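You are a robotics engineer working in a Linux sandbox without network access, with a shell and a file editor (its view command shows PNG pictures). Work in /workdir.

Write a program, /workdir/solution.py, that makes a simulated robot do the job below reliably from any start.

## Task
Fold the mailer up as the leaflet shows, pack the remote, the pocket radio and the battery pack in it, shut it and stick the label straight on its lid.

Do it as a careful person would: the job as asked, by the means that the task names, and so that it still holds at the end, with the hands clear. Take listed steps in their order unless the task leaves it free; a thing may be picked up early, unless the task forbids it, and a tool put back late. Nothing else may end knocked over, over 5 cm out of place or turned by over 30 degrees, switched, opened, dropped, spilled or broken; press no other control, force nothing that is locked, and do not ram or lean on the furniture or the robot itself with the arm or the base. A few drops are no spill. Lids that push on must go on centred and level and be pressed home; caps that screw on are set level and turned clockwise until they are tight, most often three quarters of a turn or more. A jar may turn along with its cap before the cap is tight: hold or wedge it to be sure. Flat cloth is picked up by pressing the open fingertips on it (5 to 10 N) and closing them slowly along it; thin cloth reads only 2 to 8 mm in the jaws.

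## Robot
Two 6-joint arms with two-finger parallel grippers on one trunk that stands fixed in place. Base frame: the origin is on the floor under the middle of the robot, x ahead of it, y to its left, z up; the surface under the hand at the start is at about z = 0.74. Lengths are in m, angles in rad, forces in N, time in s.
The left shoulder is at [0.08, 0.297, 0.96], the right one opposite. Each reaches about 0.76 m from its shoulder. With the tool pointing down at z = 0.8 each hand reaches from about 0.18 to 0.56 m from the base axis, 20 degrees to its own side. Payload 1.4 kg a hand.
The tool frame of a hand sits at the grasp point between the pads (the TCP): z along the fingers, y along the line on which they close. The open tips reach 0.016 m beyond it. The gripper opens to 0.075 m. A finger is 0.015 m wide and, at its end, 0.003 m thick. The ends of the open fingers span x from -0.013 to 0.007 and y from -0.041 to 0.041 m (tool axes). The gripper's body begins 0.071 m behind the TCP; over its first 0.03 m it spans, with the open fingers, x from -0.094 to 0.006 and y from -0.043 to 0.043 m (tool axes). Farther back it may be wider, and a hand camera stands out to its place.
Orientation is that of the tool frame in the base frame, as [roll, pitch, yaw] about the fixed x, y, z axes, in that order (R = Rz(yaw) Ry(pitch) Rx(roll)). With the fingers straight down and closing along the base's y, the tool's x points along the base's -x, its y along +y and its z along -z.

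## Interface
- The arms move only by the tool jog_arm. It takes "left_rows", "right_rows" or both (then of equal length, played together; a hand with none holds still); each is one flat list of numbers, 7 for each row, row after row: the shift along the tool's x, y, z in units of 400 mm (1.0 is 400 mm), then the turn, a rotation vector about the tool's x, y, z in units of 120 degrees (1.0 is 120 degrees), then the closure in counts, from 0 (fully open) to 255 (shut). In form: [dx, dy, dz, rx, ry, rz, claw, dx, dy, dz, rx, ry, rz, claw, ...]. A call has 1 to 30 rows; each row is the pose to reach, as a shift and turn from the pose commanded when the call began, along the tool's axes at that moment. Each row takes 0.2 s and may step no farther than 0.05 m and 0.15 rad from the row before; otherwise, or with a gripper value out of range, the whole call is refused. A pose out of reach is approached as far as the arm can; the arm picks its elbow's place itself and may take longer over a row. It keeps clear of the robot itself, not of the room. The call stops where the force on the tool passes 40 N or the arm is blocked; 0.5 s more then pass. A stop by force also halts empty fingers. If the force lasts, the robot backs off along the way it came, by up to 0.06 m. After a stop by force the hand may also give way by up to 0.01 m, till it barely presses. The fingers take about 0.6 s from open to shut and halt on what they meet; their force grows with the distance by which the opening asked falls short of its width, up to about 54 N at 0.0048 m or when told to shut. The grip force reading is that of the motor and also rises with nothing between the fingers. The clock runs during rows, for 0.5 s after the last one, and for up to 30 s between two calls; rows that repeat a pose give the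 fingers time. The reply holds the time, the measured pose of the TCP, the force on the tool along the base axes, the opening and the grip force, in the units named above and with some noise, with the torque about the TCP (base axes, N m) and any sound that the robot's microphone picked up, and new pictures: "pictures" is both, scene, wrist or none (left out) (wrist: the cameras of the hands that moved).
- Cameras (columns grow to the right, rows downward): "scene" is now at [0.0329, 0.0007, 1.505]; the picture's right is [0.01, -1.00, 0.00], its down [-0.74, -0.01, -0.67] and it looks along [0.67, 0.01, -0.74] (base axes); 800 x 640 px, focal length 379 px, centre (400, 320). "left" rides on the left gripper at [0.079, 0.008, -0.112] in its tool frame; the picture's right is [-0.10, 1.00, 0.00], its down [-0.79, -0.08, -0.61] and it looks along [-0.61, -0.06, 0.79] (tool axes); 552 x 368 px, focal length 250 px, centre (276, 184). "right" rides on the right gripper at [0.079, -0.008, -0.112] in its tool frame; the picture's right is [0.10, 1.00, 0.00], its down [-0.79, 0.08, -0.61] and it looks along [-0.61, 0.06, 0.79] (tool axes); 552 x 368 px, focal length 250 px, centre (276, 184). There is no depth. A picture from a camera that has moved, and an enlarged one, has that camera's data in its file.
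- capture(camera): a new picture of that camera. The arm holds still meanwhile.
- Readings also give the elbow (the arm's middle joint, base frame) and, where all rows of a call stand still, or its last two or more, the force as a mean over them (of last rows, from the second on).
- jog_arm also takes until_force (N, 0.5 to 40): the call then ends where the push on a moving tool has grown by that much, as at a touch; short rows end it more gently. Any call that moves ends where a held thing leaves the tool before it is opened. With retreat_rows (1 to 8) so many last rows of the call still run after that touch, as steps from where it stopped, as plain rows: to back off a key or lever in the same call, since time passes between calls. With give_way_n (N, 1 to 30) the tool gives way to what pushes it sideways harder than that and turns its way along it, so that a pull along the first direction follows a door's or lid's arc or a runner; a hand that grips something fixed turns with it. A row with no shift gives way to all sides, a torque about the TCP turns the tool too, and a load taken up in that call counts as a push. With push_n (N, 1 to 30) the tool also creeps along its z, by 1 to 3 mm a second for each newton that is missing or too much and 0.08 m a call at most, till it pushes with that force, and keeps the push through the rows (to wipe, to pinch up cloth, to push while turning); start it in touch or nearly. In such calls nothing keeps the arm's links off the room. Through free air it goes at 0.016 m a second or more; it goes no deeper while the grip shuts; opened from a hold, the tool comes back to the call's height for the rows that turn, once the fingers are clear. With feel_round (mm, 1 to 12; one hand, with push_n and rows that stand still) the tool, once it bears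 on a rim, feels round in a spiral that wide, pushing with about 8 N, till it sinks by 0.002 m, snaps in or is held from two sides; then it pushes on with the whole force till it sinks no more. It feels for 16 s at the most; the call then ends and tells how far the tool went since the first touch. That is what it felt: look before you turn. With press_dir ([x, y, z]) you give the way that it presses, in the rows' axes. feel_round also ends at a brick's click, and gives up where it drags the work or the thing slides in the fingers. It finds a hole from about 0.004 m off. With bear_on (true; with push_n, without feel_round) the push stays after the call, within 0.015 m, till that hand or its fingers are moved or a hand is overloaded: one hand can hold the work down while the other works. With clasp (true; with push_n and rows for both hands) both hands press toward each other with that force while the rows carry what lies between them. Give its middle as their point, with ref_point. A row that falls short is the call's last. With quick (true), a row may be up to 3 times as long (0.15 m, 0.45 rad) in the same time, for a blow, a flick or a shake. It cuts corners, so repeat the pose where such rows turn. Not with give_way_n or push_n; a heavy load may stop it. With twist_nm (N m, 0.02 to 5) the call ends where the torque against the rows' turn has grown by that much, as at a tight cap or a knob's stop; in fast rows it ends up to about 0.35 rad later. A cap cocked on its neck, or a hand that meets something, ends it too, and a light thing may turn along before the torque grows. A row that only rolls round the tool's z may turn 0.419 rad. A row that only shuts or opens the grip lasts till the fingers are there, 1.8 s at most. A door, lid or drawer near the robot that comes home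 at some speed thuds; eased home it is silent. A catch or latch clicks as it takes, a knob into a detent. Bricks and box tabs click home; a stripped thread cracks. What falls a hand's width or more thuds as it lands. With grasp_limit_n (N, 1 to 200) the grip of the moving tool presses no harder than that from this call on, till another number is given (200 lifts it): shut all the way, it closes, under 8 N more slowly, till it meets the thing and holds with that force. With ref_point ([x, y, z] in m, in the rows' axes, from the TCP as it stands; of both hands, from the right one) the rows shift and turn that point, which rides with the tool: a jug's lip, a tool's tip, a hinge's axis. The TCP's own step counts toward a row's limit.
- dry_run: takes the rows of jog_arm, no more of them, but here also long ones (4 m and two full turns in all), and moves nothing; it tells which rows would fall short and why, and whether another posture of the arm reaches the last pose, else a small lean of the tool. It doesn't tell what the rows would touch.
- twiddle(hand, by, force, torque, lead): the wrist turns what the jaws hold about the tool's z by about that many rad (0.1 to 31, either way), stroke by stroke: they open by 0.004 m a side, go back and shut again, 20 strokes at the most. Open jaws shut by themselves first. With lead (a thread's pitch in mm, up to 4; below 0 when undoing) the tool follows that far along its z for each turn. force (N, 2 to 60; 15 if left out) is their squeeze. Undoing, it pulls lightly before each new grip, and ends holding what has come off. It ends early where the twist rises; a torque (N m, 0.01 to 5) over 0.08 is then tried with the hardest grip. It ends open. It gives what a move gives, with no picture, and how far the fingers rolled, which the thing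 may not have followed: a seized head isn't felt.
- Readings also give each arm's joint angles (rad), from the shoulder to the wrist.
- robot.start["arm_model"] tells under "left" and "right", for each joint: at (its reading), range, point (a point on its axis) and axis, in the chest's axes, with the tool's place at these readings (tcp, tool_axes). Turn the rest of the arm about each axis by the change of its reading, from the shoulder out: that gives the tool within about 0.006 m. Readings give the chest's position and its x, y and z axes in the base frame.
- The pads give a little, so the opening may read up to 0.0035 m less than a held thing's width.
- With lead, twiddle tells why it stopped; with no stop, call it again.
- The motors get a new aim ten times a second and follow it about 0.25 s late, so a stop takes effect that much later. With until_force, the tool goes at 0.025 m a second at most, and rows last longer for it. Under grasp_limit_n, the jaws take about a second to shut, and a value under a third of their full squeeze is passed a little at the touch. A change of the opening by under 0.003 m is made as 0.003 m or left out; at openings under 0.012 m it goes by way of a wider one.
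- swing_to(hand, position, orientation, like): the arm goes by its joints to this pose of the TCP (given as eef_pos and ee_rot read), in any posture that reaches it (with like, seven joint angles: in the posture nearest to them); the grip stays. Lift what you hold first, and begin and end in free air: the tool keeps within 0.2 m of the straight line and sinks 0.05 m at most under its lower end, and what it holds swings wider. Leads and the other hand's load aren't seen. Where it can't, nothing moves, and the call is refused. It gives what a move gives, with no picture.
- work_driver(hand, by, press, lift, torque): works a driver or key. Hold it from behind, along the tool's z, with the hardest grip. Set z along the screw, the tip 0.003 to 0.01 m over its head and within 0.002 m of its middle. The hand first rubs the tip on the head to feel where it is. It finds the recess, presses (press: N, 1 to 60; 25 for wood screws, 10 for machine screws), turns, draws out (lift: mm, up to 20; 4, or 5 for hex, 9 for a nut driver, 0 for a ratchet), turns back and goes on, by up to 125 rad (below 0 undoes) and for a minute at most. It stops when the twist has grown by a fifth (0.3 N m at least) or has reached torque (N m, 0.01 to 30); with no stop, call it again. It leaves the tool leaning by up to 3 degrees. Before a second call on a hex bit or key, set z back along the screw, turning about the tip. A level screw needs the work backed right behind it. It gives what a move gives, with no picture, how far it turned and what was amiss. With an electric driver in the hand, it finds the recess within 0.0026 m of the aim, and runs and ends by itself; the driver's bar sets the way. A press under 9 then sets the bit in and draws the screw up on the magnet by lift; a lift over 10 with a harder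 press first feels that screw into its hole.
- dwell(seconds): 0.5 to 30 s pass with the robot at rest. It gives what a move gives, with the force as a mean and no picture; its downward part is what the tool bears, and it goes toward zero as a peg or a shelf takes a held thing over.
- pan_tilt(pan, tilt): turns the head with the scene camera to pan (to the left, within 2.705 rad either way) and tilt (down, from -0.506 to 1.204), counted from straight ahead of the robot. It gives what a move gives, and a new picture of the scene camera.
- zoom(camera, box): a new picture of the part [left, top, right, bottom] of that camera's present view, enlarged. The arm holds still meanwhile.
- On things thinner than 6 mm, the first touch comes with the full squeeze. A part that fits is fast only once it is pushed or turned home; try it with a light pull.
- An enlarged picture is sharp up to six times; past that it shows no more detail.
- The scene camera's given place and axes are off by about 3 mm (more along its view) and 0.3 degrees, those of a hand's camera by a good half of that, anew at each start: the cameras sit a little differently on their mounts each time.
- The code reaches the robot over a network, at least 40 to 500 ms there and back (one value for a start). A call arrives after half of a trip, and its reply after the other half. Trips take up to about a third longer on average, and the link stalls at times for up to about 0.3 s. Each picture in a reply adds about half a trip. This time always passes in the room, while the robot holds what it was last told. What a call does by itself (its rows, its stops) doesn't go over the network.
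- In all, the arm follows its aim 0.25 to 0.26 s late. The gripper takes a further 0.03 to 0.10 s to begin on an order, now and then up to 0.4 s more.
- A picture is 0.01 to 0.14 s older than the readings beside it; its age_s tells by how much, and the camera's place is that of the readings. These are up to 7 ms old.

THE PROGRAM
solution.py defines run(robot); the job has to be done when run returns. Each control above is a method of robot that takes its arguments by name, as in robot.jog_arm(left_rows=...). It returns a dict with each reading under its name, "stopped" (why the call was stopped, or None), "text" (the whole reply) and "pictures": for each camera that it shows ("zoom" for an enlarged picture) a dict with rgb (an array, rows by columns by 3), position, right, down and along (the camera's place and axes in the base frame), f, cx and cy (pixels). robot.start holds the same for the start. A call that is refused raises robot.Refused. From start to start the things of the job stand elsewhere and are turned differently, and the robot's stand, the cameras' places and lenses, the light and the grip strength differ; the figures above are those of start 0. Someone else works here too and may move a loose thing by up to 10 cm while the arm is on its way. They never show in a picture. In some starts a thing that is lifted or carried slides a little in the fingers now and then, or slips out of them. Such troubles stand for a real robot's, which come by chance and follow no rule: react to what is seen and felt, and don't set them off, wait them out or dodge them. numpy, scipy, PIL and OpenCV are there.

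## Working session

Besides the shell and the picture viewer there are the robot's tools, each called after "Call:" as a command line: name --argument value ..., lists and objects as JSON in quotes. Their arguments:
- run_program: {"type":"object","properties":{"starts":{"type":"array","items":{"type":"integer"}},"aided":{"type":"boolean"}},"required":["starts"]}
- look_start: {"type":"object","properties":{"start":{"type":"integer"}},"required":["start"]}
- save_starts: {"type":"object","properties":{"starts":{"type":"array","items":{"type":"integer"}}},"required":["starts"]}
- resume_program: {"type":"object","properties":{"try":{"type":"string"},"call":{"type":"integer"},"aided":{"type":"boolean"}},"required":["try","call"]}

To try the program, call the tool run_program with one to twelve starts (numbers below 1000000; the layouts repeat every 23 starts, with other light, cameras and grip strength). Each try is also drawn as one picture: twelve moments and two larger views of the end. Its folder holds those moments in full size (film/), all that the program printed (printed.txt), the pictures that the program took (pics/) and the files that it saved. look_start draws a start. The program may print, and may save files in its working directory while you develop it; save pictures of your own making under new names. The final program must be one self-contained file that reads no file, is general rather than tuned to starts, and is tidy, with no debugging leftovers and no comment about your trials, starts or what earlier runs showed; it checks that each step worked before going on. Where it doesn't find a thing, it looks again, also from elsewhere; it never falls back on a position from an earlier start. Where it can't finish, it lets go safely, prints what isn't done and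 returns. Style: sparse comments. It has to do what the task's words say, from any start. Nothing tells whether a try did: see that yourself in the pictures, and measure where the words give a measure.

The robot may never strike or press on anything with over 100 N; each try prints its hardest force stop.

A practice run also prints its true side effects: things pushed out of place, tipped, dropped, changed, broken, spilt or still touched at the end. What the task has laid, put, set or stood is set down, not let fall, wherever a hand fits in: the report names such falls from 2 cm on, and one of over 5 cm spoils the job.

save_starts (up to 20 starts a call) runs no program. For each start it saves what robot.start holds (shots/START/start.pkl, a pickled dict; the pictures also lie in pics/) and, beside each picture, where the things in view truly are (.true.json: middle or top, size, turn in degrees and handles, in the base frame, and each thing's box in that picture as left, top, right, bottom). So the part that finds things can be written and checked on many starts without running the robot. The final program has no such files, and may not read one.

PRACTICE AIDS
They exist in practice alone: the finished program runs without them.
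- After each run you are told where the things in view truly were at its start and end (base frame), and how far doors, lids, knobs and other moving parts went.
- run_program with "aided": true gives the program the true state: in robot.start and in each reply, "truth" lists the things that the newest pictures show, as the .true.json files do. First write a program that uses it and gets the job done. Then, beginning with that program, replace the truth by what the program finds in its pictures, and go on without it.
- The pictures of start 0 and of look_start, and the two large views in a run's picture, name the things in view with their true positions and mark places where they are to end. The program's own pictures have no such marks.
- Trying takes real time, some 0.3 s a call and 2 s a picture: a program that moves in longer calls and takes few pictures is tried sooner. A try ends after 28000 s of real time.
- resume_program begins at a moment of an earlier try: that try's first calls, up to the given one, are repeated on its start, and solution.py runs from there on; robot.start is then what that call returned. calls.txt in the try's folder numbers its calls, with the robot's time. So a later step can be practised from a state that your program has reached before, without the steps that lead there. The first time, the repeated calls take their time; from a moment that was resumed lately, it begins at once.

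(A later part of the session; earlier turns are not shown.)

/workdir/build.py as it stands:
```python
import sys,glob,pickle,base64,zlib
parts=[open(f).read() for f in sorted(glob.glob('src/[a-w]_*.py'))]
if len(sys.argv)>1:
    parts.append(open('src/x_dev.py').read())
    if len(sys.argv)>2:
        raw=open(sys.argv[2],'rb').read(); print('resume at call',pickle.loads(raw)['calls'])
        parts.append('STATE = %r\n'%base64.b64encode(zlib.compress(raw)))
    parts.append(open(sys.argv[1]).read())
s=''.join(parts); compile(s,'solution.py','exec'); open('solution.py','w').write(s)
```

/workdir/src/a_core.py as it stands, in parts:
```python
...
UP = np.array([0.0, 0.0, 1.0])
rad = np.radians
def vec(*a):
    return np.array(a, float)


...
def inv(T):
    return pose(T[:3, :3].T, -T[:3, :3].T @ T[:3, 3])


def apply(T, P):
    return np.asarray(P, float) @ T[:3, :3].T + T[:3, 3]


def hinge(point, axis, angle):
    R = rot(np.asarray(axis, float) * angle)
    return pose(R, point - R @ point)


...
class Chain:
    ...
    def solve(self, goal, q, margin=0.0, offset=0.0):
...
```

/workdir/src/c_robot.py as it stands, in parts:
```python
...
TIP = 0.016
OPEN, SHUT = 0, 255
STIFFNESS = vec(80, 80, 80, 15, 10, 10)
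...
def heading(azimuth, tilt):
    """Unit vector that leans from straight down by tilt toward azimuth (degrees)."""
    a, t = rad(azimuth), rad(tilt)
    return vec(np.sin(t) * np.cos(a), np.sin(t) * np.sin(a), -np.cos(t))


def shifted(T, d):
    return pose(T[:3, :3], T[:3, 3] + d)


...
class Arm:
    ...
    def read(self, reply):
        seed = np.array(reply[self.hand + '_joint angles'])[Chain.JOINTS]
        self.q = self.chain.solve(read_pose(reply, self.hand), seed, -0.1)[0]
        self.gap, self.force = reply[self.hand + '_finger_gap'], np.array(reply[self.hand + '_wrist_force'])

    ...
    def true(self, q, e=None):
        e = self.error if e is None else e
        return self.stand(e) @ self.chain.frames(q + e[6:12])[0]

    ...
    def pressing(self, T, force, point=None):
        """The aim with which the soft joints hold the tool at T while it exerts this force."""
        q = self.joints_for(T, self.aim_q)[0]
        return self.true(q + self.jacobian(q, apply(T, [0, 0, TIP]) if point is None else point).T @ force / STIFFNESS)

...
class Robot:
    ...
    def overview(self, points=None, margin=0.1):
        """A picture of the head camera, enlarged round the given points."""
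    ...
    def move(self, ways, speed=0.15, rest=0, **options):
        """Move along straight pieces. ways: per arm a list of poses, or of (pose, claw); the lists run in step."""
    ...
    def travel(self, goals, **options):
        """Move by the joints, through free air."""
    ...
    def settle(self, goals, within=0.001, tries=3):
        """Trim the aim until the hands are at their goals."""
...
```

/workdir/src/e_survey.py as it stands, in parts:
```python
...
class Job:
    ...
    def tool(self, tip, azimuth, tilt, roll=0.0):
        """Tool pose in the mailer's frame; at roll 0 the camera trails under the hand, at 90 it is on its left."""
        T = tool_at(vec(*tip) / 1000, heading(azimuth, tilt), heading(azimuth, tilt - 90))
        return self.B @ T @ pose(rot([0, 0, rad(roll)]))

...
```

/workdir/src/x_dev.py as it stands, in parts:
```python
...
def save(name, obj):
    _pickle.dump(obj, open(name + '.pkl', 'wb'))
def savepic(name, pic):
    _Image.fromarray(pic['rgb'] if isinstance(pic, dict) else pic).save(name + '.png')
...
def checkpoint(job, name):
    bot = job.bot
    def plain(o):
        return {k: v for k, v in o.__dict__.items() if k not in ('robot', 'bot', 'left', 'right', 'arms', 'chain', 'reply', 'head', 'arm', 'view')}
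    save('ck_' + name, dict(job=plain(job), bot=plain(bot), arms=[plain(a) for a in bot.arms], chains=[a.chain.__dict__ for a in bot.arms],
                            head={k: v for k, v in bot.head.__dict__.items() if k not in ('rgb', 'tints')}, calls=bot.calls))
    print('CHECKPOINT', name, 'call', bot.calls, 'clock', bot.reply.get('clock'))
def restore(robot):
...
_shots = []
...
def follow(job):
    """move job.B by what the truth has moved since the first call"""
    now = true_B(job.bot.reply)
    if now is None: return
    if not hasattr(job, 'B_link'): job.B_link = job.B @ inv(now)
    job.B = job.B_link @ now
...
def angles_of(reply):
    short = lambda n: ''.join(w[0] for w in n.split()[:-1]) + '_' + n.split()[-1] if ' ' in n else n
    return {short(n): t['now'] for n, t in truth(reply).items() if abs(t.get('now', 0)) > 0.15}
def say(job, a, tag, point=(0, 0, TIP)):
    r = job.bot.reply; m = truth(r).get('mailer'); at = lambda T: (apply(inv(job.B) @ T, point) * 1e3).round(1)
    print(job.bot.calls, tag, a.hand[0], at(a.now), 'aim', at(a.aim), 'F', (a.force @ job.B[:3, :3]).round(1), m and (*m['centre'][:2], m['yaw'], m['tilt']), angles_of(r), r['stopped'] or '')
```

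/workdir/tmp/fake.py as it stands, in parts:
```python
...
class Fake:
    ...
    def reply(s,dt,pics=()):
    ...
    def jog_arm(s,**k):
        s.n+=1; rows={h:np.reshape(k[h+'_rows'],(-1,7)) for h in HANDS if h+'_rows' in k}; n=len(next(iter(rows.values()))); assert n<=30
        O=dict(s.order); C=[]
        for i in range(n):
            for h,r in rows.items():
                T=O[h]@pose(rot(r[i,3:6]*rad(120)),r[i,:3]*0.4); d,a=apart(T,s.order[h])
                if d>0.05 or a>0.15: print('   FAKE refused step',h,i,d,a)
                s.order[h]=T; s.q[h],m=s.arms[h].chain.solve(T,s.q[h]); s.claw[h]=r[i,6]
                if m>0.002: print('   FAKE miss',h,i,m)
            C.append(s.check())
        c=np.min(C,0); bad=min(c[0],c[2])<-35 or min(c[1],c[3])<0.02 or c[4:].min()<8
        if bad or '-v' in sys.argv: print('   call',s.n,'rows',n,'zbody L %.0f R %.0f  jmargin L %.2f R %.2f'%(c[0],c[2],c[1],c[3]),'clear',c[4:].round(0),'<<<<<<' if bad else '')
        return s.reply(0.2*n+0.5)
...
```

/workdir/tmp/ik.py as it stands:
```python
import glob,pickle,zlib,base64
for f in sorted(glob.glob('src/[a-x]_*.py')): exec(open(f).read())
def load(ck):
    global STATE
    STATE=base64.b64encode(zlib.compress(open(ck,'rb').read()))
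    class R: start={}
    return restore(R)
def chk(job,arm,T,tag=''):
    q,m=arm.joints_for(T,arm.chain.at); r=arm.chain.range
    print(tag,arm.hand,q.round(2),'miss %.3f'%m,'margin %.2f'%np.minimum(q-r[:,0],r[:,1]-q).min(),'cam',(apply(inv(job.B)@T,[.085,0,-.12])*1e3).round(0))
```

Call:
resume_program --try "006_start5" --call 21 --aided true

```text
start 5: the program ran to its end; ended at 132 s after 43 calls; force stops 0; side effects: none; picture: runs/015_start5/film.png
truly, at the start (base frame, m): mailer middle [0.365, -0.052, 0.741], turned -82.0 degrees; remote middle [0.586, 0.256, 0.748], turned 99.0 degrees; mailer inside top [0.369, -0.051, 0.743], turned -82.0 degrees; pocket radio middle [0.322, 0.414, 0.749], turned 83.0 degrees; battery pack middle [0.488, 0.218, 0.748], turned -44.0 degrees; label middle [0.594, -0.294, 0.815], turned -107.0 degrees; mailer front wall middle [0.27, -0.065, 0.741], turned to 0.0 degrees (shut 90.0, open 0.0); mailer right front ear middle [0.289, -0.192, 0.741], turned to -0.0 degrees (shut 90.0, open 0.0); mailer right outer wall middle [0.384, -0.186, 0.741], turned to 0.0 degrees (shut 90.0, open 0.0); mailer back wall middle [0.461, -0.038, 0.741], turned to -0.0 degrees (shut 90.0, open 0.0); mailer right wall top middle [0.389, -0.222, 0.741], turned to 0.0 degrees (shut 90.0, open 0.0); mailer left front ear middle [0.253, 0.062, 0.741], turned to -0.0 degrees (shut 90.0, open 0.0); mailer left outer wall middle [0.346, 0.083, 0.741], turned to 0.0 degrees (shut 90.0, open 0.0); mailer right back ear middle [0.477, -0.166, 0.741], turned to 0.0 degrees (shut 90.0, open 0.0); mailer right inner wall middle [0.394, -0.257, 0.741], turned to 0.0 degrees (shut 90.0, open 0.0); mailer left wall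 top middle [0.341, 0.119, 0.741], turned to 0.0 degrees (shut 90.0, open 0.0)
truly, at the end (base frame, m): mailer middle [0.365, -0.051, 0.741], turned -82.0 degrees; remote middle [0.586, 0.256, 0.748], turned 99.0 degrees; mailer inside top [0.369, -0.051, 0.743], turned -82.0 degrees; pocket radio middle [0.322, 0.414, 0.749], turned 83.0 degrees; battery pack middle [0.488, 0.218, 0.748], turned -44.0 degrees; label middle [0.594, -0.294, 0.815], turned -107.0 degrees; mailer right inner wall middle [0.394, -0.257, 0.742], turned to 0.1 degrees (shut 90.0, open 0.0); mailer right wall top middle [0.389, -0.222, 0.742], turned to -0.1 degrees (shut 90.0, open 0.0); mailer right outer wall middle [0.384, -0.186, 0.742], turned to 0.0 degrees (shut 90.0, open 0.0); mailer right front ear middle [0.289, -0.192, 0.742], turned to 0.0 degrees (shut 90.0, open 0.0); mailer right back ear middle [0.478, -0.165, 0.742], turned to 0.1 degrees (shut 90.0, open 0.0); mailer left back ear middle [0.441, 0.089, 0.742], turned to 0.0 degrees (shut 90.0, open 0.0); mailer left lid wing middle [0.539, 0.091, 0.742], turned to 0.0 degrees (shut 90.0, open 0.0); mailer left inner wall middle [0.336, 0.154, 0.742], turned to -0.0 degrees (shut 90.0, open 0.0); mailer left wall top middle [0.341, 0.119, 0.742], turned to -0.0 degrees (shut 90.0, open 0.0); mailer left outer wall middle [0.346, 0.083, 0.742], turned to 0.0 degrees (shut 90.0, open 0.0)
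truly, parts that move: mailer front wall turns from 90 (shut) to 0 (open) degrees: 0 at the start, 0 to 0 on the way, 0 at the end; mailer right front ear turns from 90 (shut) to 0 (open) degrees: -0 at the start, -0 to -0 on the way, 0 at the end; mailer right outer wall turns from 90 (shut) to 0 (open) degrees: 0 at the start, 0 to 0 on the way, 0 at the end; mailer back wall turns from 90 (shut) to 0 (open) degrees: -0 at the start, -0 to -0 on the way, 0 at the end; mailer right wall top turns from 90 (shut) to 0 (open) degrees: 0 at the start, -0.1 to 0 on the way, -0.1 at the end; mailer left front ear turns from 90 (shut) to 0 (open) degrees: -0 at the start, -0 to -0 on the way, -0 at the end; mailer left outer wall turns from 90 (shut) to 0 (open) degrees: 0 at the start, 0 to 0 on the way, 0 at the end; mailer right back ear turns from 90 (shut) to 0 (open) degrees: 0 at the start, 0 to 0.1 on the way, 0.1 at the end
.052, -82.0, 0) {} 
32 push l [-108.5  249.4    5.9] aim [-86.4 246.1   7.7] F [-5.1 -3.8  1.3] (0.365, -0.052, -82.0, 0) {} 
33 lift l [-107.1  250.2   16.1] aim [-82.7 249.1  29. ] F [-3.9  1.9 -2.7] (0.365, -0.052, -82.0, 0) {'ll_wing': 9.8} 
34 lift l [-84.  251.6  44.7] aim [-78.2 248.2  44.1] F [ -4.9 -11.    0.1] (0.365, -0.052, -82.0, 0) {} 
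35 lift l [-69.  250.6  58.2] aim [-68.7 250.4  56.5] F [ 2.8 10.5  0.2] (0.365, -0.052, -82.0, 0) {} 
36 off l [-141.2  251.5   79.4] aim [-139.5  250.3   80.5] F [ 3.3 13.5 -1.7] (0.365, -0.052, -82.0, 0) {} 
40 hold r [ 66.1 -26.6   0. ] aim [100.6 -74.3 -41.5] F [ 3.7 -3.8 26.9] (0.365, -0.052, -82.0, 0) {} 
42 ready l [-149.8  204.6    6.2] aim [-150.   204.9    6.2] F [-1.1 -6.1  2.2] (0.365, -0.051, -82.0, 0) {} 
43 under l [-124.9  204.9    7.6] aim [-125.   204.8    6.2] F [-1.5 -2.8  1.1] (0.365, -0.051, -82.0, 0) {} 
44 under l [-99.5 204.1   7.8] aim [-100.   204.8    6.2] F [ 0.4  5.  -1.6] (0.365, -0.051, -82.0, 0) {} 
45 under l [-80.  203.9   7.5] aim [-80.  204.9   6.2] F [-1.4 -1.3  1.2] (0.365, -0.051, -82.0, 0) {} 
46 arc 15 l [-70.5 200.5  27.7] aim [-70.  202.3  28.8] F [ 1.   3.3 -1.7] (0.365, -0.051, -82.0, 0) {} 
47 arc 35 l [-70.5 184.5  74.9] aim [-70.  184.1  74.3] F [ 1.4  6.  -1.7] (0.365, -0.051, -82.0, 0) {} 
48 arc 60 l [-70.4 141.3 117.9] aim [-70.  141.4 118.1] F [ 2.2  7.3 -1.8] (0.365, -0.051, -82.0, 0) {} 
50 arc 105 l [-70.5  34.4 137.2] aim [-70.   35.2 138.3] F [ 2.1  5.7 -1. ] (0.365, -0.051, -82.0, 0) {} 
51 back l [-70.7 191.4  63.4] aim [-70.  190.1  63.6] F [-2.2 -7.8  2.4] (0.365, -0.051, -82.0, 0) {} 
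55 hold r [201.6  -5.    4.3] aim [208.2 -33.5 -20.6] F [ 0.5 -2.8 17.1] (0.365, -0.051, -82.0, 0) {} 
56 arc 120 l [-69.9  -0.5 125.5] aim [-70.    0.4 126.1] F [ 1.2  3.  -1.1] (0.365, -0.051, -82.0, 0) {} 
57 arc 150 l [-69.4 -22.2  54.3] aim [-70.  -20.6  53.5] F [0.5 1.3 2.2] (0.365, -0.051, -82.0, 0) {} 
58 arc 168 l [-70.   11.5  15.8] aim [-70.1  11.   15.3] F [-1.  -2.2  3.1] (0.365, -0.051, -82.0, 0) {} 
59 pressed l [-76.7   7.2   2. ] aim [-90.6  -0.4 -24.5] F [-3.  -1.3  8.7] (0.365, -0.051, -82.0, 0) {} 
61 back l [-70.3 159.9 102.3] aim [-70.  160.8 102.9] F [ -2.3 -10.3   0.7] (0.365, -0.051, -82.0, 0) {} 
62 out l [-201.   153.9  105.4] aim [-200.   154.6  108. ] F [ 1.   5.9 -1. ] (0.365, -0.051, -82.0, 0) {} 
CHECKPOINT back call 63 clock 132.0
64 out l [-201.2  154.   105.1] aim [-200.   154.6  108. ] F [-1.  2. -1.] (0.365, -0.051, -82.0, 0) {}
```

```bash
cd /workdir; head -12 runs/015_start5/printed.txt | cut -c1-200
```

```text
24 hold r [ 28.4 192.5   3.4] aim [ 56.5 126.8 -73.9] F [ 1.7 -5.7 18.8] (0.365, -0.052, -82.0, 0) {} 
31 down l [-119.8  248.2    5.1] aim [-122.3  247.6   -6. ] F [1.3 4.5 4.4] (0.365, -0.052, -82.0, 0) {} 
32 push l [-108.5  249.4    5.9] aim [-86.4 246.1   7.7] F [-5.1 -3.8  1.3] (0.365, -0.052, -82.0, 0) {} 
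33 lift l [-107.1  250.2   16.1] aim [-82.7 249.1  29. ] F [-3.9  1.9 -2.7] (0.365, -0.052, -82.0, 0) {'ll_wing': 9.8} 
34 lift l [-84.  251.6  44.7] aim [-78.2 248.2  44.1] F [ -4.9 -11.    0.1] (0.365, -0.052, -82.0, 0) {} 
35 lift l [-69.  250.6  58.2] aim [-68.7 250.4  56.5] F [ 2.8 10.5  0.2] (0.365, -0.052, -82.0, 0) {} 
36 off l [-141.2  251.5   79.4] aim [-139.5  250.3   80.5] F [ 3.3 13.5 -1.7] (0.365, -0.052, -82.0, 0) {} 
40 hold r [ 66.1 -26.6   0. ] aim [100.6 -74.3 -41.5] F [ 3.7 -3.8 26.9] (0.365, -0.052, -82.0, 0) {} 
42 ready l [-149.8  204.6    6.2] aim [-150.   204.9    6.2] F [-1.1 -6.1  2.2] (0.365, -0.051, -82.0, 0) {} 
43 under l [-124.9  204.9    7.6] aim [-125.   204.8    6.2] F [-1.5 -2.8  1.1] (0.365, -0.051, -82.0, 0) {} 
44 under l [-99.5 204.1   7.8] aim [-100.   204.8    6.2] F [ 0.4  5.  -1.6] (0.365, -0.051, -82.0, 0) {} 
45 under l [-80.  203.9   7.5] aim [-80.  204.9   6.2] F [-1.4 -1.3  1.2] (0.365, -0.051, -82.0, 0) {} 
```

View /workdir/runs/015_start5/sheet.png

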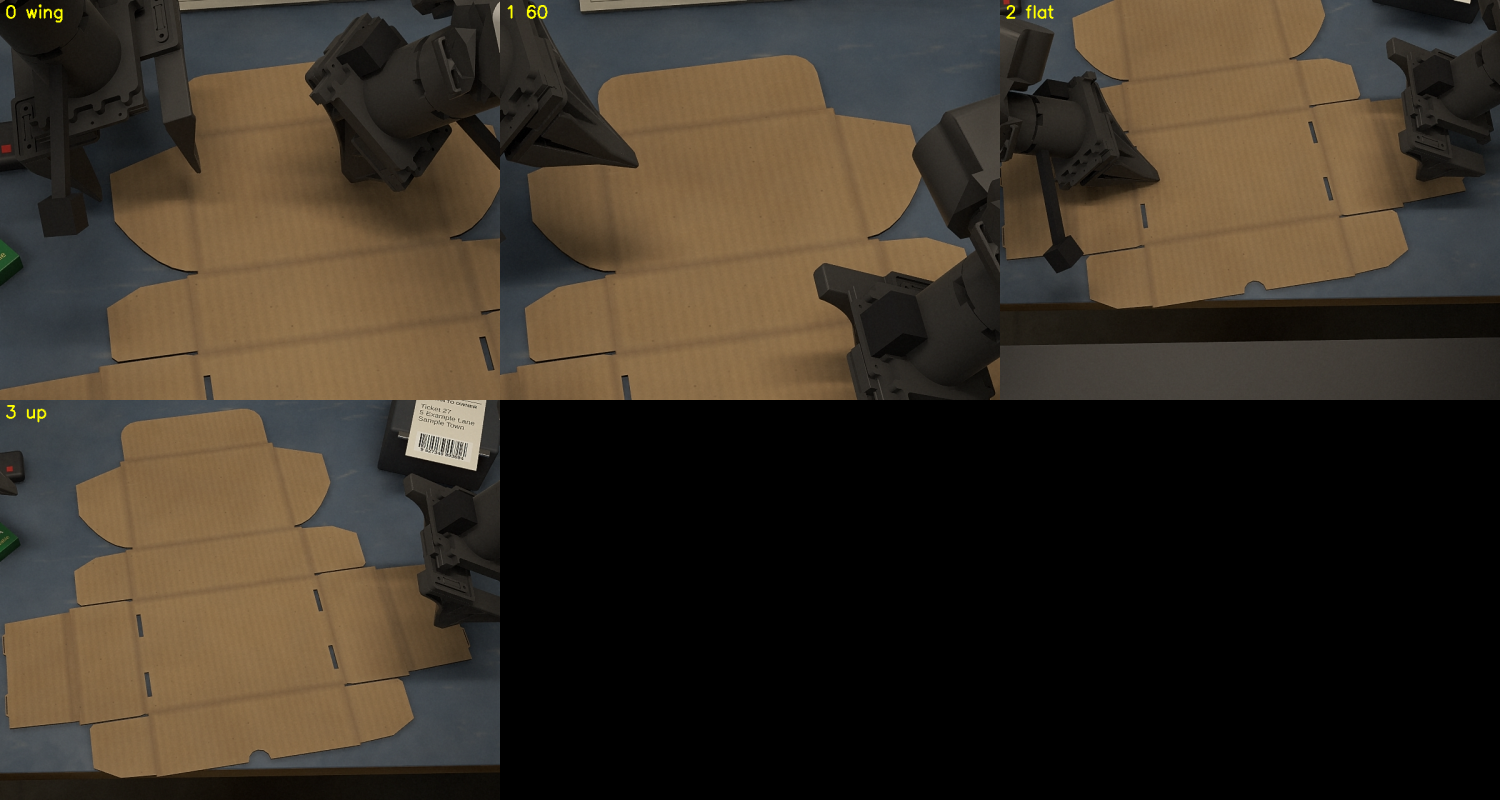

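```bash
cd /workdir; cat > tmp/lg.py <<'E'
exec(open('tmp/ik.py').read())
import sys
job=load('runs/006_start5/ck_ready.pkl')
def show(run,lo,hi,hand,side):
    a=getattr(job,hand); log=pickle.load(open(f'runs/{run}/log.pkl','rb'))
    for e in log:
        if lo<=e['n']<=hi:
            d=e[hand]; T=a.true(d['q']); p=apply(T,[0,side*d['gap']/2,TIP])
            low=[apply(inv(job.B)@T,[x,side*(d['gap']/2+t),TIP])*1e3 for x in (-.006,.0065) for t in (0,.003)]
            qo=a.chain.solve(d['order'],d['q'])[0]; tau=(qo-d['q'])*STIFFNESS
            print(e['n'],round(e['clock'],1),(apply(inv(job.B),p)*1e3).round(1),'z',np.array(low)[:,2].round(1),'tau',tau.round(2),'F',(d['F']@job.B[:3,:3]).round(1),angles_of(e))
show('015_start5',28,35,'left',1)
print(); show('014_start5',28,33,'left',1)
print(); show('014_start5',59,66,'left',-1)
E
python3 tmp/lg.py; grep -n "" runs/010_start5/printed.txt | cut -c1-210 | head -50
```

```text
28 78.5 [-154.5  202.5    8.4] z [9.2 8.3 7.6 6.7] tau [-0.44 -0.03 -1.    0.06 -0.03 -0.03] F [ -6.1 -11.3   0.8] {}
29 79.4 [-154.8  208.1   11.9] z [12.7 11.8 11.  10.1] tau [-0.3  -0.1   1.23 -0.14 -0.02 -0.05] F [-0.6 -2.7  1.4] {}
31 81.2 [-155.4  202.     2.4] z [3.2 2.3 1.6 0.7] tau [ 0.09  2.47 -0.31 -0.11  0.07 -0.  ] F [1.3 4.5 4.4] {}
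32 82.7 [-144.2  203.1    2.9] z [3.7 2.7 2.1 1.1] tau [ 1.98 -0.48  0.9  -0.76 -0.47  0.21] F [-5.1 -3.8  1.3] {}
33 83.9 [-142.7  203.9   13. ] z [13.8 12.9 12.2 11.2] tau [ 1.95 -2.25  0.93 -0.64 -0.53  0.22] F [-3.9  1.9 -2.7] {'ll_wing': 9.8}
34 85.1 [-120.2  206.5   36. ] z [36.9 35.6 35.  33.7] tau [ 0.64 -0.82  1.34 -0.19 -0.05  0.08] F [ -4.9 -11.    0.1] {}
35 86.5 [-104.5  205.7   46.3] z [47.2 45.7 45.3 43.8] tau [ 0.23  0.98 -0.89  0.08 -0.06  0.04] F [ 2.8 10.5  0.2] {}

28 72.2 [-245.3   -0.3    8.7] z [8.7 7.8 8.7 7.8] tau [-0.07 -0.95  0.94 -0.09 -0.03  0.03] F [ 1.2  2.2 -2.1] {}
29 73.4 [-247.2   -2.8    0.4] z [ 0.3 -0.6  0.4 -0.5] tau [ 0.02  1.2   0.45 -0.28  0.06 -0.03] F [-0.9 -1.1  5.3] {}
30 74.9 [-237.    -1.5    0.8] z [ 0.8 -0.1  0.9 -0.1] tau [ 1.31 -0.03 -1.02 -0.58 -0.57  0.24] F [-4.   0.9  0.2] {}
31 76.0 [-236.    -1.6   13.7] z [13.6 12.7 13.8 12.8] tau [ 1.17 -0.93 -0.95 -0.51 -0.63  0.25] F [-5.3 -1.5 -1.2] {'li_wall': 2.1, 'lw_top': 2.4, 'lo_wall': 3.3}
32 78.0 [-248.2   -1.6    3.2] z [3.1 2.2 3.2 2.3] tau [-0.1  -0.74  0.67 -0.12 -0.01 -0.04] F [ 1.6  1.4 -2. ] {'li_wall': 1.2, 'lw_top': 1.1, 'lo_wall': 0.4}
33 79.8 [-248.8   -1.5    8.8] z [8.8 6.6 8.8 6.7] tau [-0.19  0.43 -0.02  0.02 -0.07 -0.05] F [ 0.3  3.1 -1.2] {'li_wall': 1.2, 'lw_top': 1.1, 'lo_wall': 0.4}

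59 137.0 [ -64.8 -136.8    7.9] z [7.9 7.2 8.  7.4] tau [ 0.07 -0.72  0.02 -0.05 -0.01  0.05] F [-1.   0.2 -1.5] {'lo_wall': 56.4, 'lw_top': 1.4}
60 138.0 [ -66.6 -136.2   -1.6] z [-1.6 -2.3 -1.5 -2.1] tau [-0.1   0.1   0.71 -0.16 -0.03  0.  ] F [-0.2 -0.3  0.9] {'lo_wall': 56.4, 'lw_top': 1.4}
61 139.5 [ -64.6 -126.9   -2.5] z [-2.5 -3.2 -2.4 -3. ] tau [-1.09 -0.5   0.59 -0.39  0.26 -0.14] F [-0.8 -3.8  0.3] {'lo_wall': 56.4, 'lw_top': 1.4}
62 140.9 [ -63.7 -125.3   -2.2] z [-2.3 -2.9 -2.2 -2.9] tau [-2.92 -1.98 -0.46 -0.8   1.25 -0.43] F [ 0.8 -8.2 -2.6] {'lo_wall': 56.4, 'lw_top': 1.4}
63 142.0 [ -67.8 -119.8    6.3] z [6.2 5.6 6.4 5.8] tau [-1.84 -2.36 -0.82 -0.74  1.21 -0.3 ] F [ 3.7 -5.1 -3.3] {'f_wall': 6.9, 'lo_wall': 54.6, 'lw_top': 1.2}
64 143.1 [ -73.7 -111.4   15.7] z [15.4 14.7 15.9 15.1] tau [-1.59 -2.72 -1.32 -0.77  0.86 -0.21] F [ 3.4 -2.  -4.4] {'f_wall': 15.0, 'lo_wall': 53.7, 'lw_top': 1.2}
65 144.1 [ -75.  -104.6   29.5] z [29.3 28.5 29.8 29. ] tau [-1.59 -2.42 -1.6  -0.77  0.81 -0.16] F [-0.7 -5.5 -6.1] {'f_wall': 27.9, 'lo_wall': 53.7, 'lw_top': 1.2}
66 146.2 [ -66.8 -140.7   29.8] z [29.7 29.1 29.9 29.3] tau [-0.17 -0.74  0.63 -0.1  -0.13  0.02] F [-5.3 -1.9  0.6] {'f_wall': 7.9, 'lo_wall': 53.7, 'lw_top': 1.2}
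1:hold r [46.9  1.1  5. ] aim [ 50.  -0. -20.] F [-5.5 -7.4 20.7] ([0.367, -0.048, 0.741], -82.0, 0) {'front wall': 0.1}
2:pad18
3:down [-246.1   -0.4    0.4] F [ 1.2 -0.3  7.3] ([0.368, -0.048, 0.741], -82.0) {'front wall': 0.1} 
4:light [-242.9   -0.3    2.4] F [ 3.  -0.1 -1. ] ([0.368, -0.048, 0.741], -82.0) {'front wall': 0.1} 
5:push [-237.2   -0.3   -0.2] F [-1.8  4.   3.4] ([0.368, -0.048, 0.741], -82.0) {'front wall': 0.1} 
6:3 [-236.6   -0.1    1.1] F [ 3.6  2.5 -1. ] ([0.368, -0.048, 0.741], -82.0) {'left outer wall': 0.7, 'front wall': 0.1} 
7:5 [-236.6   -0.2    1. ] F [ 1.7  2.9 -1.3] ([0.368, -0.048, 0.741], -82.0) {'left outer wall': 0.8, 'front wall': 0.1} 
8:8 [-236.3   -0.5    3.9] F [ 0.7  3.8 -3.7] ([0.368, -0.048, 0.741], -82.0) {'left inner wall': 0.2, 'left wall top': 0.4, 'left outer wall': 1.6, 'front wall': 0.1} 
9:12 [-236.6   -0.3    8. ] F [ 2.6  3.2 -2. ] ([0.368, -0.048, 0.741], -82.0) {'left inner wall': 1.0, 'left wall top': 1.2, 'left outer wall': 2.7, 'front wall': 0.1} 
10:18 [-235.8   -0.6   13.2] F [-0.9  2.8 -0.9] ([0.368, -0.048, 0.741], -82.0) {'left inner wall': 2.1, 'left wall top': 2.4, 'left outer wall': 3.9, 'front wall': 0.1} 
11:SNAP 0 pad18 up
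12:   TRUE ([0.368, -0.048, 0.741], -82.0, 0) {'left inner wall': 2.1, 'left wall top': 2.4, 'left outer wall': 3.9, 'front wall': 0.1}
13:off [-261.3   -0.3   21.3] F [ 3.  -0.8 -1.4] ([0.368, -0.048, 0.741], -82.0) {'left inner wall': 1.0, 'left wall top': 0.9, 'front wall': 0.1} 
14:side12
15:down [-245.    -1.1   -0.3] F [-5.5  1.2  5.2] ([0.368, -0.047, 0.741], -82.0) {'left inner wall': 1.0, 'left wall top': 0.9, 'front wall': 0.1} 
16:light [-242.8   -0.5    1.4] F [-1.7  0.5 -1.1] ([0.368, -0.047, 0.741], -82.0) {'left inner wall': 1.0, 'left wall top': 0.9, 'front wall': 0.1} 
17:push [-236.9    0.3    0.1] F [-2.3  3.5  3. ] ([0.368, -0.047, 0.741], -82.0) {'left inner wall': 0.2, 'left wall top': 0.1, 'front wall': 0.1} 
18:3 [-236.7    0.4    1.4] F [-2.2  3.3  0.1] ([0.368, -0.047, 0.741], -82.0) {'left inner wall': 0.2, 'left wall top': 0.1, 'left outer wall': 0.6, 'front wall': 0.1} 
19:5 [-236.8    0.5    2.4] F [ 2.2  2.6 -3.5] ([0.368, -0.047, 0.741], -82.0) {'left inner wall': 0.2, 'left wall top': 0.1, 'left outer wall': 0.9, 'front wall': 0.1} 
20:8 [-236.7    0.5    5.1] F [-0.1  2.1 -1.1] ([0.368, -0.047, 0.741], -82.0) {'left inner wall': 0.3, 'left wall top': 0.5, 'left outer wall': 1.9, 'front wall': 0.1} 
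21:12 [-236.3    0.3    8.7] F [ 0.1  3.2 -1.9] ([0.368, -0.047, 0.741], -82.0) {'left inner wall': 0.9, 'left wall top': 1.1, 'left outer wall': 2.8, 'front wall': 0.1} 
22:18 [-235.9    0.4   15.4] F [-4.6  3.4  0.5] ([0.368, -0.047, 0.741], -82.0) {'left inner wall': 2.2, 'left wall top': 2.6, 'left outer wall': 4.3, 'front wall': 0.1} 
23:SNAP 1 side12 up
24:   TRUE ([0.368, -0.047, 0.741], -82.0, 0) {'left inner wall': 2.2, 'left wall top': 2.6, 'left outer wall': 4.3, 'front wall': 0.1}
25:off [-261.3   -0.2   20.8] F [ 1.  -1.2 -0.3] ([0.368, -0.047, 0.741], -82.0) {'left inner wall': 1.0, 'left wall top': 0.9, 'front wall': 0.1} 
26:edge
27:down [-245.3   -1.    -0.6] F [0.3 0.8 6.4] ([0.368, -0.047, 0.741], -82.0) {'left inner wall': 1.0, 'left wall top': 0.9, 'front wall': 0.1} 
28:light [-244.6   -0.2    0.5] F [ 4.8 -1.6 -3.7] ([0.368, -0.047, 0.741], -82.0) {'left inner wall': 1.0, 'left wall top': 0.9, 'front wall': 0.1} 
29:push [-237.8   -0.5   -0.5] F [-2.3  3.9  2. ] ([0.368, -0.047, 0.741], -82.0) {'left inner wall': 0.5, 'left wall top': 0.3, 'front wall': 0.1} 
30:3 [-237.9   -0.4   -0.1] F [ 0.2  3.1 -0.8] ([0.368, -0.047, 0.741], -82.0) {'left inner wall': 0.5, 'left wall top': 0.3, 'left outer wall': 0.1, 'front wall': 0.1} 
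31:5 [-237.9   -0.5    1. ] F [-0.4  3.3 -1.6] ([0.368, -0.047, 0.741], -82.0) {'left inner wall': 0.5, 'left wall top': 0.3, 'left outer wall': 0.6, 'front wall': 0.1} 
32:8 [-237.5   -0.4    4.4] F [-0.1  3.8 -1. ] ([0.368, -0.047, 0.741], -82.0) {'left inner wall': 0.5, 'left wall top': 0.6, 'left outer wall': 1.5, 'front wall': 0.1} 
33:12 [-231.    -4.4   10. ] F [-1.1  1.1 -1.5] ([0.368, -0.047, 0.741], -82.0) {'left inner wall': 0.5, 'left wall top': 0.6, 'left outer wall': 0.5, 'front wall': 0.1} 
34:18 [-225.3    2.7   17.8] F [-0.4  0.5 -1.1] ([0.368, -0.047, 0.741], -82.0) {'left inner wall': 0.5, 'left wall top': 0.6, 'left outer wall': 0.5, 'front wall': 0.1} 
35:SNAP 2 edge up
36:   TRUE ([0.368, -0.047, 0.741], -82.0, 0) {'left inner wall': 0.5, 'left wall top': 0.6, 'left outer wall': 0.5, 'front wall': 0.1}
37:off [-260.4   -0.8   20.8] F [ 1.7 -0.3 -1.2] ([0.368, -0.047, 0.741], -82.0) {'left inner wall': 0.5, 'left wall top': 0.6, 'front wall': 0.1, 'left outer wall': 0.5} 
38:pad45
39:down [-245.2   -0.7    2.1] F [-2.   0.8  5.4] ([0.368, -0.046, 0.741], -82.0) {'left inner wall': 0.5, 'left wall top': 0.6, 'left outer wall': 0.5, 'front wall': 0.1} 
40:light [-243.    -0.6    2.7] F [ 4.4  2.1 -2.7] ([0.369, -0.046, 0.741], -82.0) {'left inner wall': 0.5, 'left wall top': 0.6, 'left outer wall': 0.5, 'front wall': 0.1} 
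41:push [-235.     0.6    1.7] F [-2.9  4.9  3.3] ([0.369, -0.046, 0.741], -82.0) {'left inner wall': 0.6, 'left wall top': 0.7, 'left outer wall': 1.4, 'front wall': 0.1} 
42:3 [-233.3    0.5    1.7] F [2.7 3.6 0.4] ([0.369, -0.046, 0.741], -82.0) {'left inner wall': 0.7, 'left wall top': 0.9, 'left outer wall': 2.0, 'front wall': 0.1} 
43:5 [-232.3    0.     1.6] F [ 2.1  2.3 -1.5] ([0.369, -0.046, 0.741], -82.0) {'left inner wall': 0.8, 'left wall top': 1.0, 'left outer wall': 2.3, 'front wall': 0.1} 
44:8 [-230.2   -0.9    3.6] F [ 1.4  2.9 -4.1] ([0.369, -0.046, 0.741], -82.0) {'left inner wall': 1.4, 'left wall top': 1.7, 'left outer wall': 3.3, 'front wall': 0.1} 
45:12 [-229.4   -1.1    6.7] F [ 0.   0.9 -2.1] ([0.369, -0.046, 0.741], -82.0) {'left inner wall': 1.8, 'left wall top': 2.1, 'left outer wall': 4.5, 'front wall': 0.1} 
46:18 [-228.8   -1.    12.2] F [-0.6  1.6 -2.5] ([0.369, -0.046, 0.741], -82.0) {'left inner wall': 2.6, 'left wall top': 3.0, 'left outer wall': 5.9, 'front wall': 0.1} 
47:SNAP 3 pad45 up
48:   TRUE ([0.369, -0.046, 0.741], -82.0, 0) {'left inner wall': 2.6, 'left wall top': 3.0, 'left outer wall': 5.9, 'front wall': 0.1}
49:off [-260.7    0.5   20.1] F [-1.3 -1.6 -3.5] ([0.369, -0.046, 0.741], -82.0) {'left inner wall': 1.0, 'left wall top': 0.8, 'front wall': 0.1, 'left outer wall': 0.1} 
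```

```bash
cd /workdir; cat >> src/x_dev.py <<'E'
def look(job, name, p=(0, 50, 60), s=0.2):
    c = vec(*p) / 1000
    v = job.bot.overview(apply(job.B, [c + s * vec(a, b, 0) for a in (-1, 1) for b in (-1, 1)]), 0.0)
    im = v.rgb.copy(); cv2.putText(im, f'{len(_shots)} {name}', (8, 28), 0, 0.9, (255, 255, 0), 2)
    save(f'snap{len(_shots)}', dict(view={k: x for k, x in v.__dict__.items() if k != 'tints'}, truth=job.bot.reply.get('truth'), B=job.B,
         arms=[dict(q=a.q, gap=a.gap) for a in job.bot.arms]))
    _shots.append(cv2.resize(im, (450, 360), interpolation=cv2.INTER_AREA))
    S = _shots + [0 * _shots[0]] * (-len(_shots) % 3)
    savepic('sheet', np.vstack([np.hstack(S[i:i + 3]) for i in range(0, len(S), 3)]))
    print(job.bot.calls, 'LOOK', len(_shots) - 1, name, angles_of(job.bot.reply))
E
cat > tmp/e14.py <<'E'
def run(robot):
    job=restore(robot)
    bot,L,R=job.bot,job.left,job.right
    W=lambda *f: job.B[:3,:3]@vec(*f)
    def hold(arm,H,f=20,claw=SHUT,lift=0.05):
        bot.travel({arm:(shifted(H,lift*UP),claw)})
        bot.move({arm:[shifted(H,0.007*UP)]})
        bot.move({arm:arm.pressing(H,W(0,0,-f))},speed=0.08); say(job,arm,'hold'); follow(job)
    def let_go(arm,lift=0.05):
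        bot.move({arm:[arm.now,shifted(arm.now,lift*UP)]})
    def prise(arm,crease,az,length,roll,lean,N,rounds,pic=None):
        d=heading(az,90); crease=vec(*crease,0)
        def g(a,out,z,tilt,n=0,v=0):
            u=-d*np.cos(rad(a))+UP*np.sin(rad(a))
            T=job.tool(crease+(length+out)*u+z*UP,az,tilt,roll); tip=apply(T,[0,0,TIP]); T=hinge(tip,W(*d),rad(lean))@T
            return arm.pressing(shifted(T,-np.sign(T[:3,1]@W(*(-d)))*0.0375*T[:3,1]),W(*(-n*u+v*UP)),tip)
        T=g(0,0,0,10); pt=(0,np.sign(T[:3,1]@W(*(-d)))*0.0375,TIP)
        bot.travel({arm:(g(0,8,60,rounds[0][0]),OPEN)})
        for tilt,top in rounds:
            bot.move({arm:g(0,8,9,tilt)}); bot.settle({arm:g(0,8,9,tilt)},0.002,1)
            if pic: look(job,'before',*pic)
            bot.move({arm:g(0,8,1,tilt,0,-3)},speed=0.05); say(job,arm,'down',pt)
            bot.move({arm:[g(0,0,1,tilt,2,-3),g(0,0,1,tilt,N,-3)]},speed=0.06); say(job,arm,'push',pt)
            bot.move({arm:[g(a,0,0,tilt,N*(1-0.5*a/top),1.5) for a in np.linspace(0,top,4)[1:]]},speed=0.15); say(job,arm,'lift',pt)
            bot.move({arm:[g(top*.6,6,0,tilt),g(top*.3,14,4,tilt)]},speed=0.15); say(job,arm,'off',pt)
        bot.move({arm:g(0,25,60,tilt)})
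    follow(job)
    hold(R,job.tool((30,200,5),140,40,0),15,lift=0.06)
    prise(L,(-92.3,205),0,55.7,-90,10,5,((8,35),(35,55)),((-50,200,0),0.12))
    let_go(R); hold(R,job.tool((60,-15,5),180,35,0),25,OPEN)
    def p(x,a,r=141,tilt=50,out=0):
        return job.tool((x,64+r*np.cos(rad(a))+out*np.sin(rad(a)),r*np.sin(rad(a))-out*np.cos(rad(a))),8,tilt,-90)
    bot.move({L:(p(-165,15),SHUT)}); bot.move({L:p(-150,2.5)}); bot.settle({L:p(-150,2.5)},0.002,1); say(job,L,'ready')
    for x in (-125,-100,-80):
        bot.move({L:p(x,2.5)},speed=0.08); say(job,L,'under')
    for a in (15,35,60):
        bot.move({L:p(-70,a,out=8)},speed=0.1); say(job,L,f'arc {a}')
    look(job,'60',(0,150,60),.12)
    if angles_of(bot.reply).get('b_wall',0)<10 and 'truth' in bot.reply: return
    bot.move({L:[p(-70,a,out=8) for a in (75,90,105)]},speed=0.1); say(job,L,f'arc 105')
    bot.move({L:[p(-70,a,out=8) for a in (90,75,60,45,30)]},speed=0.15); say(job,L,f'back'); follow(job)
    let_go(R); hold(R,job.tool((200,0,5),170,30,0),15,OPEN)
    bot.move({L:[p(-70,a,out=8) for a in (45,60,75,90,105,120)]},speed=0.15); say(job,L,f'arc 120')
    bot.move({L:[p(-70,135,125,out=6),p(-70,150,100,out=4)]},speed=0.1); say(job,L,f'arc 150')
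    bot.move({L:[p(-70,160,75,out=4),p(-70,168,55,out=4)]},speed=0.05); say(job,L,f'arc 168')
    bot.move({L:L.pressing(p(-70,176,55,out=4),W(0,0,-8))},speed=0.05); say(job,L,f'pressed')
    look(job,'flat',(0,0,0),0.2)
    bot.move({L:[p(-70,160,75,out=4),p(-70,150,100,out=4),p(-70,135,125,out=6)]+[p(-70,a,out=8) for a in (120,105,90,75,60,50)]},speed=0.15); say(job,L,f'back')
    bot.move({L:p(-200,50)}); say(job,L,'out'); follow(job)
    let_go(R)
    checkpoint(job,'back')
    look(job,'up',(0,50,60),0.2); say(job,L,'out')
E
python3 build.py tmp/e14.py runs/006_start5/ck_ready.pkl && sed -i 's/min(c\[0\],c\[2\])<-35/min(c[0],c[2])<-75/' tmp/fake.py && python3 tmp/fake.py 2>&1 | cut -c1-150 | head -20
```

```text
resume at call 21
24 hold r [ 56.9 122.2 -78.1] aim [ 56.5 126.9 -74. ] F [0. 0. 0.] None {} 
28 LOOK 0 before {}
29 down l [-157.7  196.4  -14.9] aim [-158.7  199.5  -10.7] F [0. 0. 0.] None {} 
30 push l [-114.2  196.7   -5.3] aim [-117.   196.7   -5.3] F [0. 0. 0.] None {} 
31 lift l [-128.2  195.7   32.9] aim [-128.9  195.4   31.1] F [0. 0. 0.] None {} 
32 off l [-162.1  206.3   18.5] aim [-160.8  205.    16.7] F [0. 0. 0.] None {} 
35 LOOK 1 before {}
36 down l [-165.1  197.2  -16.9] aim [-162.3  198.6  -12.4] F [0. 0. 0.] None {} 
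37 push l [-124.   194.5   -1.3] aim [-126.6  194.    -2.2] F [0. 0. 0.] None {} 
38 lift l [-116.1  202.7   47.3] aim [-117.4  202.4   45.9] F [0. 0. 0.] None {} 
39 off l [-160.   205.6   25.7] aim [-159.1  205.    23.8] F [0. 0. 0.] None {} 
44 hold r [101.7 -79.1 -43.6] aim [100.6 -74.3 -41.5] F [0. 0. 0.] None {} 
47 ready l [-150.2  205.     7.9] aim [-150.9  204.6    7.6] F [0. 0. 0.] None {} 
48 under l [-123.7  205.2    4.2] aim [-125.   204.9    6.2] F [0. 0. 0.] None {} 
49 under l [-98.7 205.1   4.2] aim [-100.   204.9    6.2] F [0. 0. 0.] None {} 
50 under l [-78.7 205.    4.2] aim [-80.  204.9   6.2] F [0. 0. 0.] None {} 
51 arc 15 l [-69.1 201.   30. ] aim [-70.  202.3  28.8] F [0. 0. 0.] None {} 
52 arc 35 l [-69.3 182.6  75.5] aim [-70.  184.1  74.3] F [0. 0. 0.] None {} 
53 arc 60 l [-69.2 140.6 119.4] aim [-70.  141.4 118.1] F [0. 0. 0.] None {} 
54 LOOK 2 60 {}
```

```bash
cd /workdir; sed -i "s/if angles_of(bot.reply).get('b_wall',0)<10 and 'truth' in bot.reply: return/if truth(bot.reply).get('back wall',{}).get('now',99)<10: return/" tmp/e14.py; python3 build.py tmp/e14.py runs/006_start5/ck_ready.pkl && python3 tmp/fake.py 2>&1 | cut -c1-150 | tail -5
```

```text
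resume at call 21
67 out l [-201.1  153.6  109.7] aim [-200.   154.6  108. ] F [0. 0. 0.] None {} 
CHECKPOINT back call 68 clock 76.30000000000001
69 LOOK 4 up {}
69 out l [-201.1  153.6  109.7] aim [-200.   154.6  108. ] F [0. 0. 0.] None {} 
sim time 76.60000000000001
```

Call:
resume_program --try "006_start5" --call 21 --aided true

```text
start 5: the program ran to its end; ended at 109 s after 33 calls; force stops 0; side effects: parcel is still touched; picture: runs/016_start5/film.png
truly, at the start (base frame, m): mailer middle [0.365, -0.052, 0.741], turned -82.0 degrees; remote middle [0.586, 0.256, 0.748], turned 99.0 degrees; mailer inside top [0.369, -0.051, 0.743], turned -82.0 degrees; pocket radio middle [0.322, 0.414, 0.749], turned 83.0 degrees; battery pack middle [0.488, 0.218, 0.748], turned -44.0 degrees; label middle [0.594, -0.294, 0.815], turned -107.0 degrees; mailer front wall middle [0.27, -0.065, 0.741], turned to 0.0 degrees (shut 90.0, open 0.0); mailer right front ear middle [0.289, -0.192, 0.741], turned to -0.0 degrees (shut 90.0, open 0.0); mailer right outer wall middle [0.384, -0.186, 0.741], turned to 0.0 degrees (shut 90.0, open 0.0); mailer back wall middle [0.461, -0.038, 0.741], turned to -0.0 degrees (shut 90.0, open 0.0); mailer right wall top middle [0.389, -0.222, 0.741], turned to 0.0 degrees (shut 90.0, open 0.0); mailer left front ear middle [0.253, 0.062, 0.741], turned to -0.0 degrees (shut 90.0, open 0.0); mailer left outer wall middle [0.346, 0.083, 0.741], turned to 0.0 degrees (shut 90.0, open 0.0); mailer right back ear middle [0.477, -0.166, 0.741], turned to 0.0 degrees (shut 90.0, open 0.0); mailer right inner wall middle [0.394, -0.257, 0.741], turned to 0.0 degrees (shut 90.0, open 0.0); mailer left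 wall top middle [0.341, 0.119, 0.741], turned to 0.0 degrees (shut 90.0, open 0.0)
truly, at the end (base frame, m): mailer middle [0.365, -0.052, 0.741], turned -82.0 degrees; remote middle [0.586, 0.256, 0.748], turned 99.0 degrees; mailer inside top [0.369, -0.051, 0.743], turned -82.0 degrees; pocket radio middle [0.322, 0.414, 0.749], turned 83.0 degrees; battery pack middle [0.488, 0.218, 0.748], turned -44.0 degrees; label middle [0.594, -0.294, 0.815], turned -107.0 degrees; mailer right outer wall middle [0.384, -0.186, 0.741], turned to 0.0 degrees (shut 90.0, open 0.0); mailer right front ear middle [0.289, -0.192, 0.742], turned to 0.0 degrees (shut 90.0, open 0.0); mailer right wall top middle [0.39, -0.222, 0.742], turned to -0.0 degrees (shut 90.0, open 0.0); mailer front wall middle [0.27, -0.065, 0.742], turned to 0.1 degrees (shut 90.0, open 0.0); mailer right back ear middle [0.478, -0.166, 0.742], turned to 0.1 degrees (shut 90.0, open 0.0); mailer right inner wall middle [0.395, -0.257, 0.742], turned to -0.0 degrees (shut 90.0, open 0.0); mailer back wall middle [0.461, -0.038, 0.742], turned to 0.0 degrees (shut 90.0, open 0.0); mailer left lid wing middle [0.539, 0.091, 0.742], turned to 1.0 degrees (shut 90.0, open 0.0); mailer left back ear middle [0.441, 0.089, 0.742], turned to 0.0 degrees (shut 90.0, open 0.0); mailer lid middle [0.555, -0.025, 0.742], turned to -0.0 degrees (shut 90.0, open 0.0)
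truly, parts that move: mailer front wall turns from 90 (shut) to 0 (open) degrees: 0 at the start, 0 to 0.1 on the way, 0.1 at the end; mailer right front ear turns from 90 (shut) to 0 (open) degrees: -0 at the start, -0 to -0 on the way, 0 at the end; mailer right outer wall turns from 90 (shut) to 0 (open) degrees: 0 at the start, 0 to 0 on the way, 0 at the end; mailer back wall turns from 90 (shut) to 0 (open) degrees: -0 at the start, -0 to -0 on the way, 0 at the end; mailer right wall top turns from 90 (shut) to 0 (open) degrees: 0 at the start, 0 to 0 on the way, -0 at the end; mailer left front ear turns from 90 (shut) to 0 (open) degrees: -0 at the start, -0 to -0 on the way, -0 at the end; mailer left outer wall turns from 90 (shut) to 0 (open) degrees: 0 at the start, 0 to 0 on the way, 0 at the end; mailer right back ear turns from 90 (shut) to 0 (open) degrees: 0 at the start, 0 to 0.1 on the way, 0.1 at the end
24 hold r [ 29.  192.7   3.6] aim [ 56.5 126.9 -74. ] F [ 1.  -2.3 19.4] (0.365, -0.052, -82.0, 0) {} 
28 LOOK 0 before {}
29 down l [-153.6  201.1    1.7] aim [-158.7  199.5  -10.7] F [1.1 3.8 5.4] (0.365, -0.052, -82.0, 0) {} 
30 push l [-143.5  201.    -2. ] aim [-117.   196.7   -5.3] F [-1.   7.6  4.9] (0.365, -0.052, -82.0, 0) {} 
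31 lift l [-126.5  200.9   38.2] aim [-128.9  195.4   31.1] F [-4.8 -9.2  0.4] (0.365, -0.052, -82.0, 0) {} 
32 off l [-159.1  209.9   24.6] aim [-160.8  205.    16.7] F [-1.3 -3.3  0.2] (0.365, -0.052, -82.0, 0) {} 
35 LOOK 1 before {}
36 down l [-161.4  198.3    2.3] aim [-162.3  198.5  -12.5] F [-2.9 -9.   5.7] (0.365, -0.052, -82.0, 0) {} 
37 push l [-145.   200.2    3.4] aim [-126.6  194.    -2.2] F [-5.8 -3.2  5.9] (0.365, -0.052, -82.0, 0) {} 
38 lift l [-116.6  203.5   47. ] aim [-117.4  202.4   45.9] F [ 2.1  6.  -0.8] (0.365, -0.052, -82.0, 0) {'ll_wing': 1.0} 
39 off l [-161.   204.2   21.3] aim [-159.1  205.    23.8] F [ 2.1  7.2 -1.7] (0.365, -0.052, -82.0, 0) {'ll_wing': 1.0} 
44 hold r [ 65.4 -26.5  -0. ] aim [100.6 -74.3 -41.5] F [ 2.3 -2.9 27.5] (0.365, -0.052, -82.0, 0) {'ll_wing': 1.0} 
47 ready l [-149.8  205.2    6.2] aim [-150.1  206.3    5.9] F [-0.3 -3.7  2.1] (0.365, -0.052, -82.0, 0) {'ll_wing': 1.0} 
48 under l [-124.3  204.1    7.8] aim [-125.   204.9    6.2] F [-0.1 -0.4 -0.2] (0.365, -0.052, -82.0, 0) {'ll_wing': 1.0} 
49 under l [-100.   203.9    6.4] aim [-100.   204.9    6.2] F [-2.2 -6.8  1.9] (0.365, -0.052, -82.0, 0) {'ll_wing': 1.0} 
50 under l [-79.5 204.8   7.2] aim [-80.  204.9   6.2] F [-1.6 -8.9  2.4] (0.365, -0.052, -82.0, 0) {'ll_wing': 1.0} 
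51 arc 15 l [-69.8 200.5  27.4] aim [-70.  202.3  28.8] F [ 0.9  1.5 -1.3] (0.365, -0.052, -82.0, 0) {'ll_wing': 1.0} 
52 arc 35 l [-68.8 185.   73.2] aim [-70.  184.1  74.3] F [ 0.7  4.9 -1.4] (0.365, -0.052, -82.0, 0) {'ll_wing': 1.0} 
53 arc 60 l [-69.7 141.6 117.1] aim [-70.  141.4 118.1] F [ 1.3  4.6 -1.1] (0.365, -0.052, -82.0, 0) {'ll_wing': 1.0} 
54 LOOK 2 60 {'ll_wing': 1.0}
```

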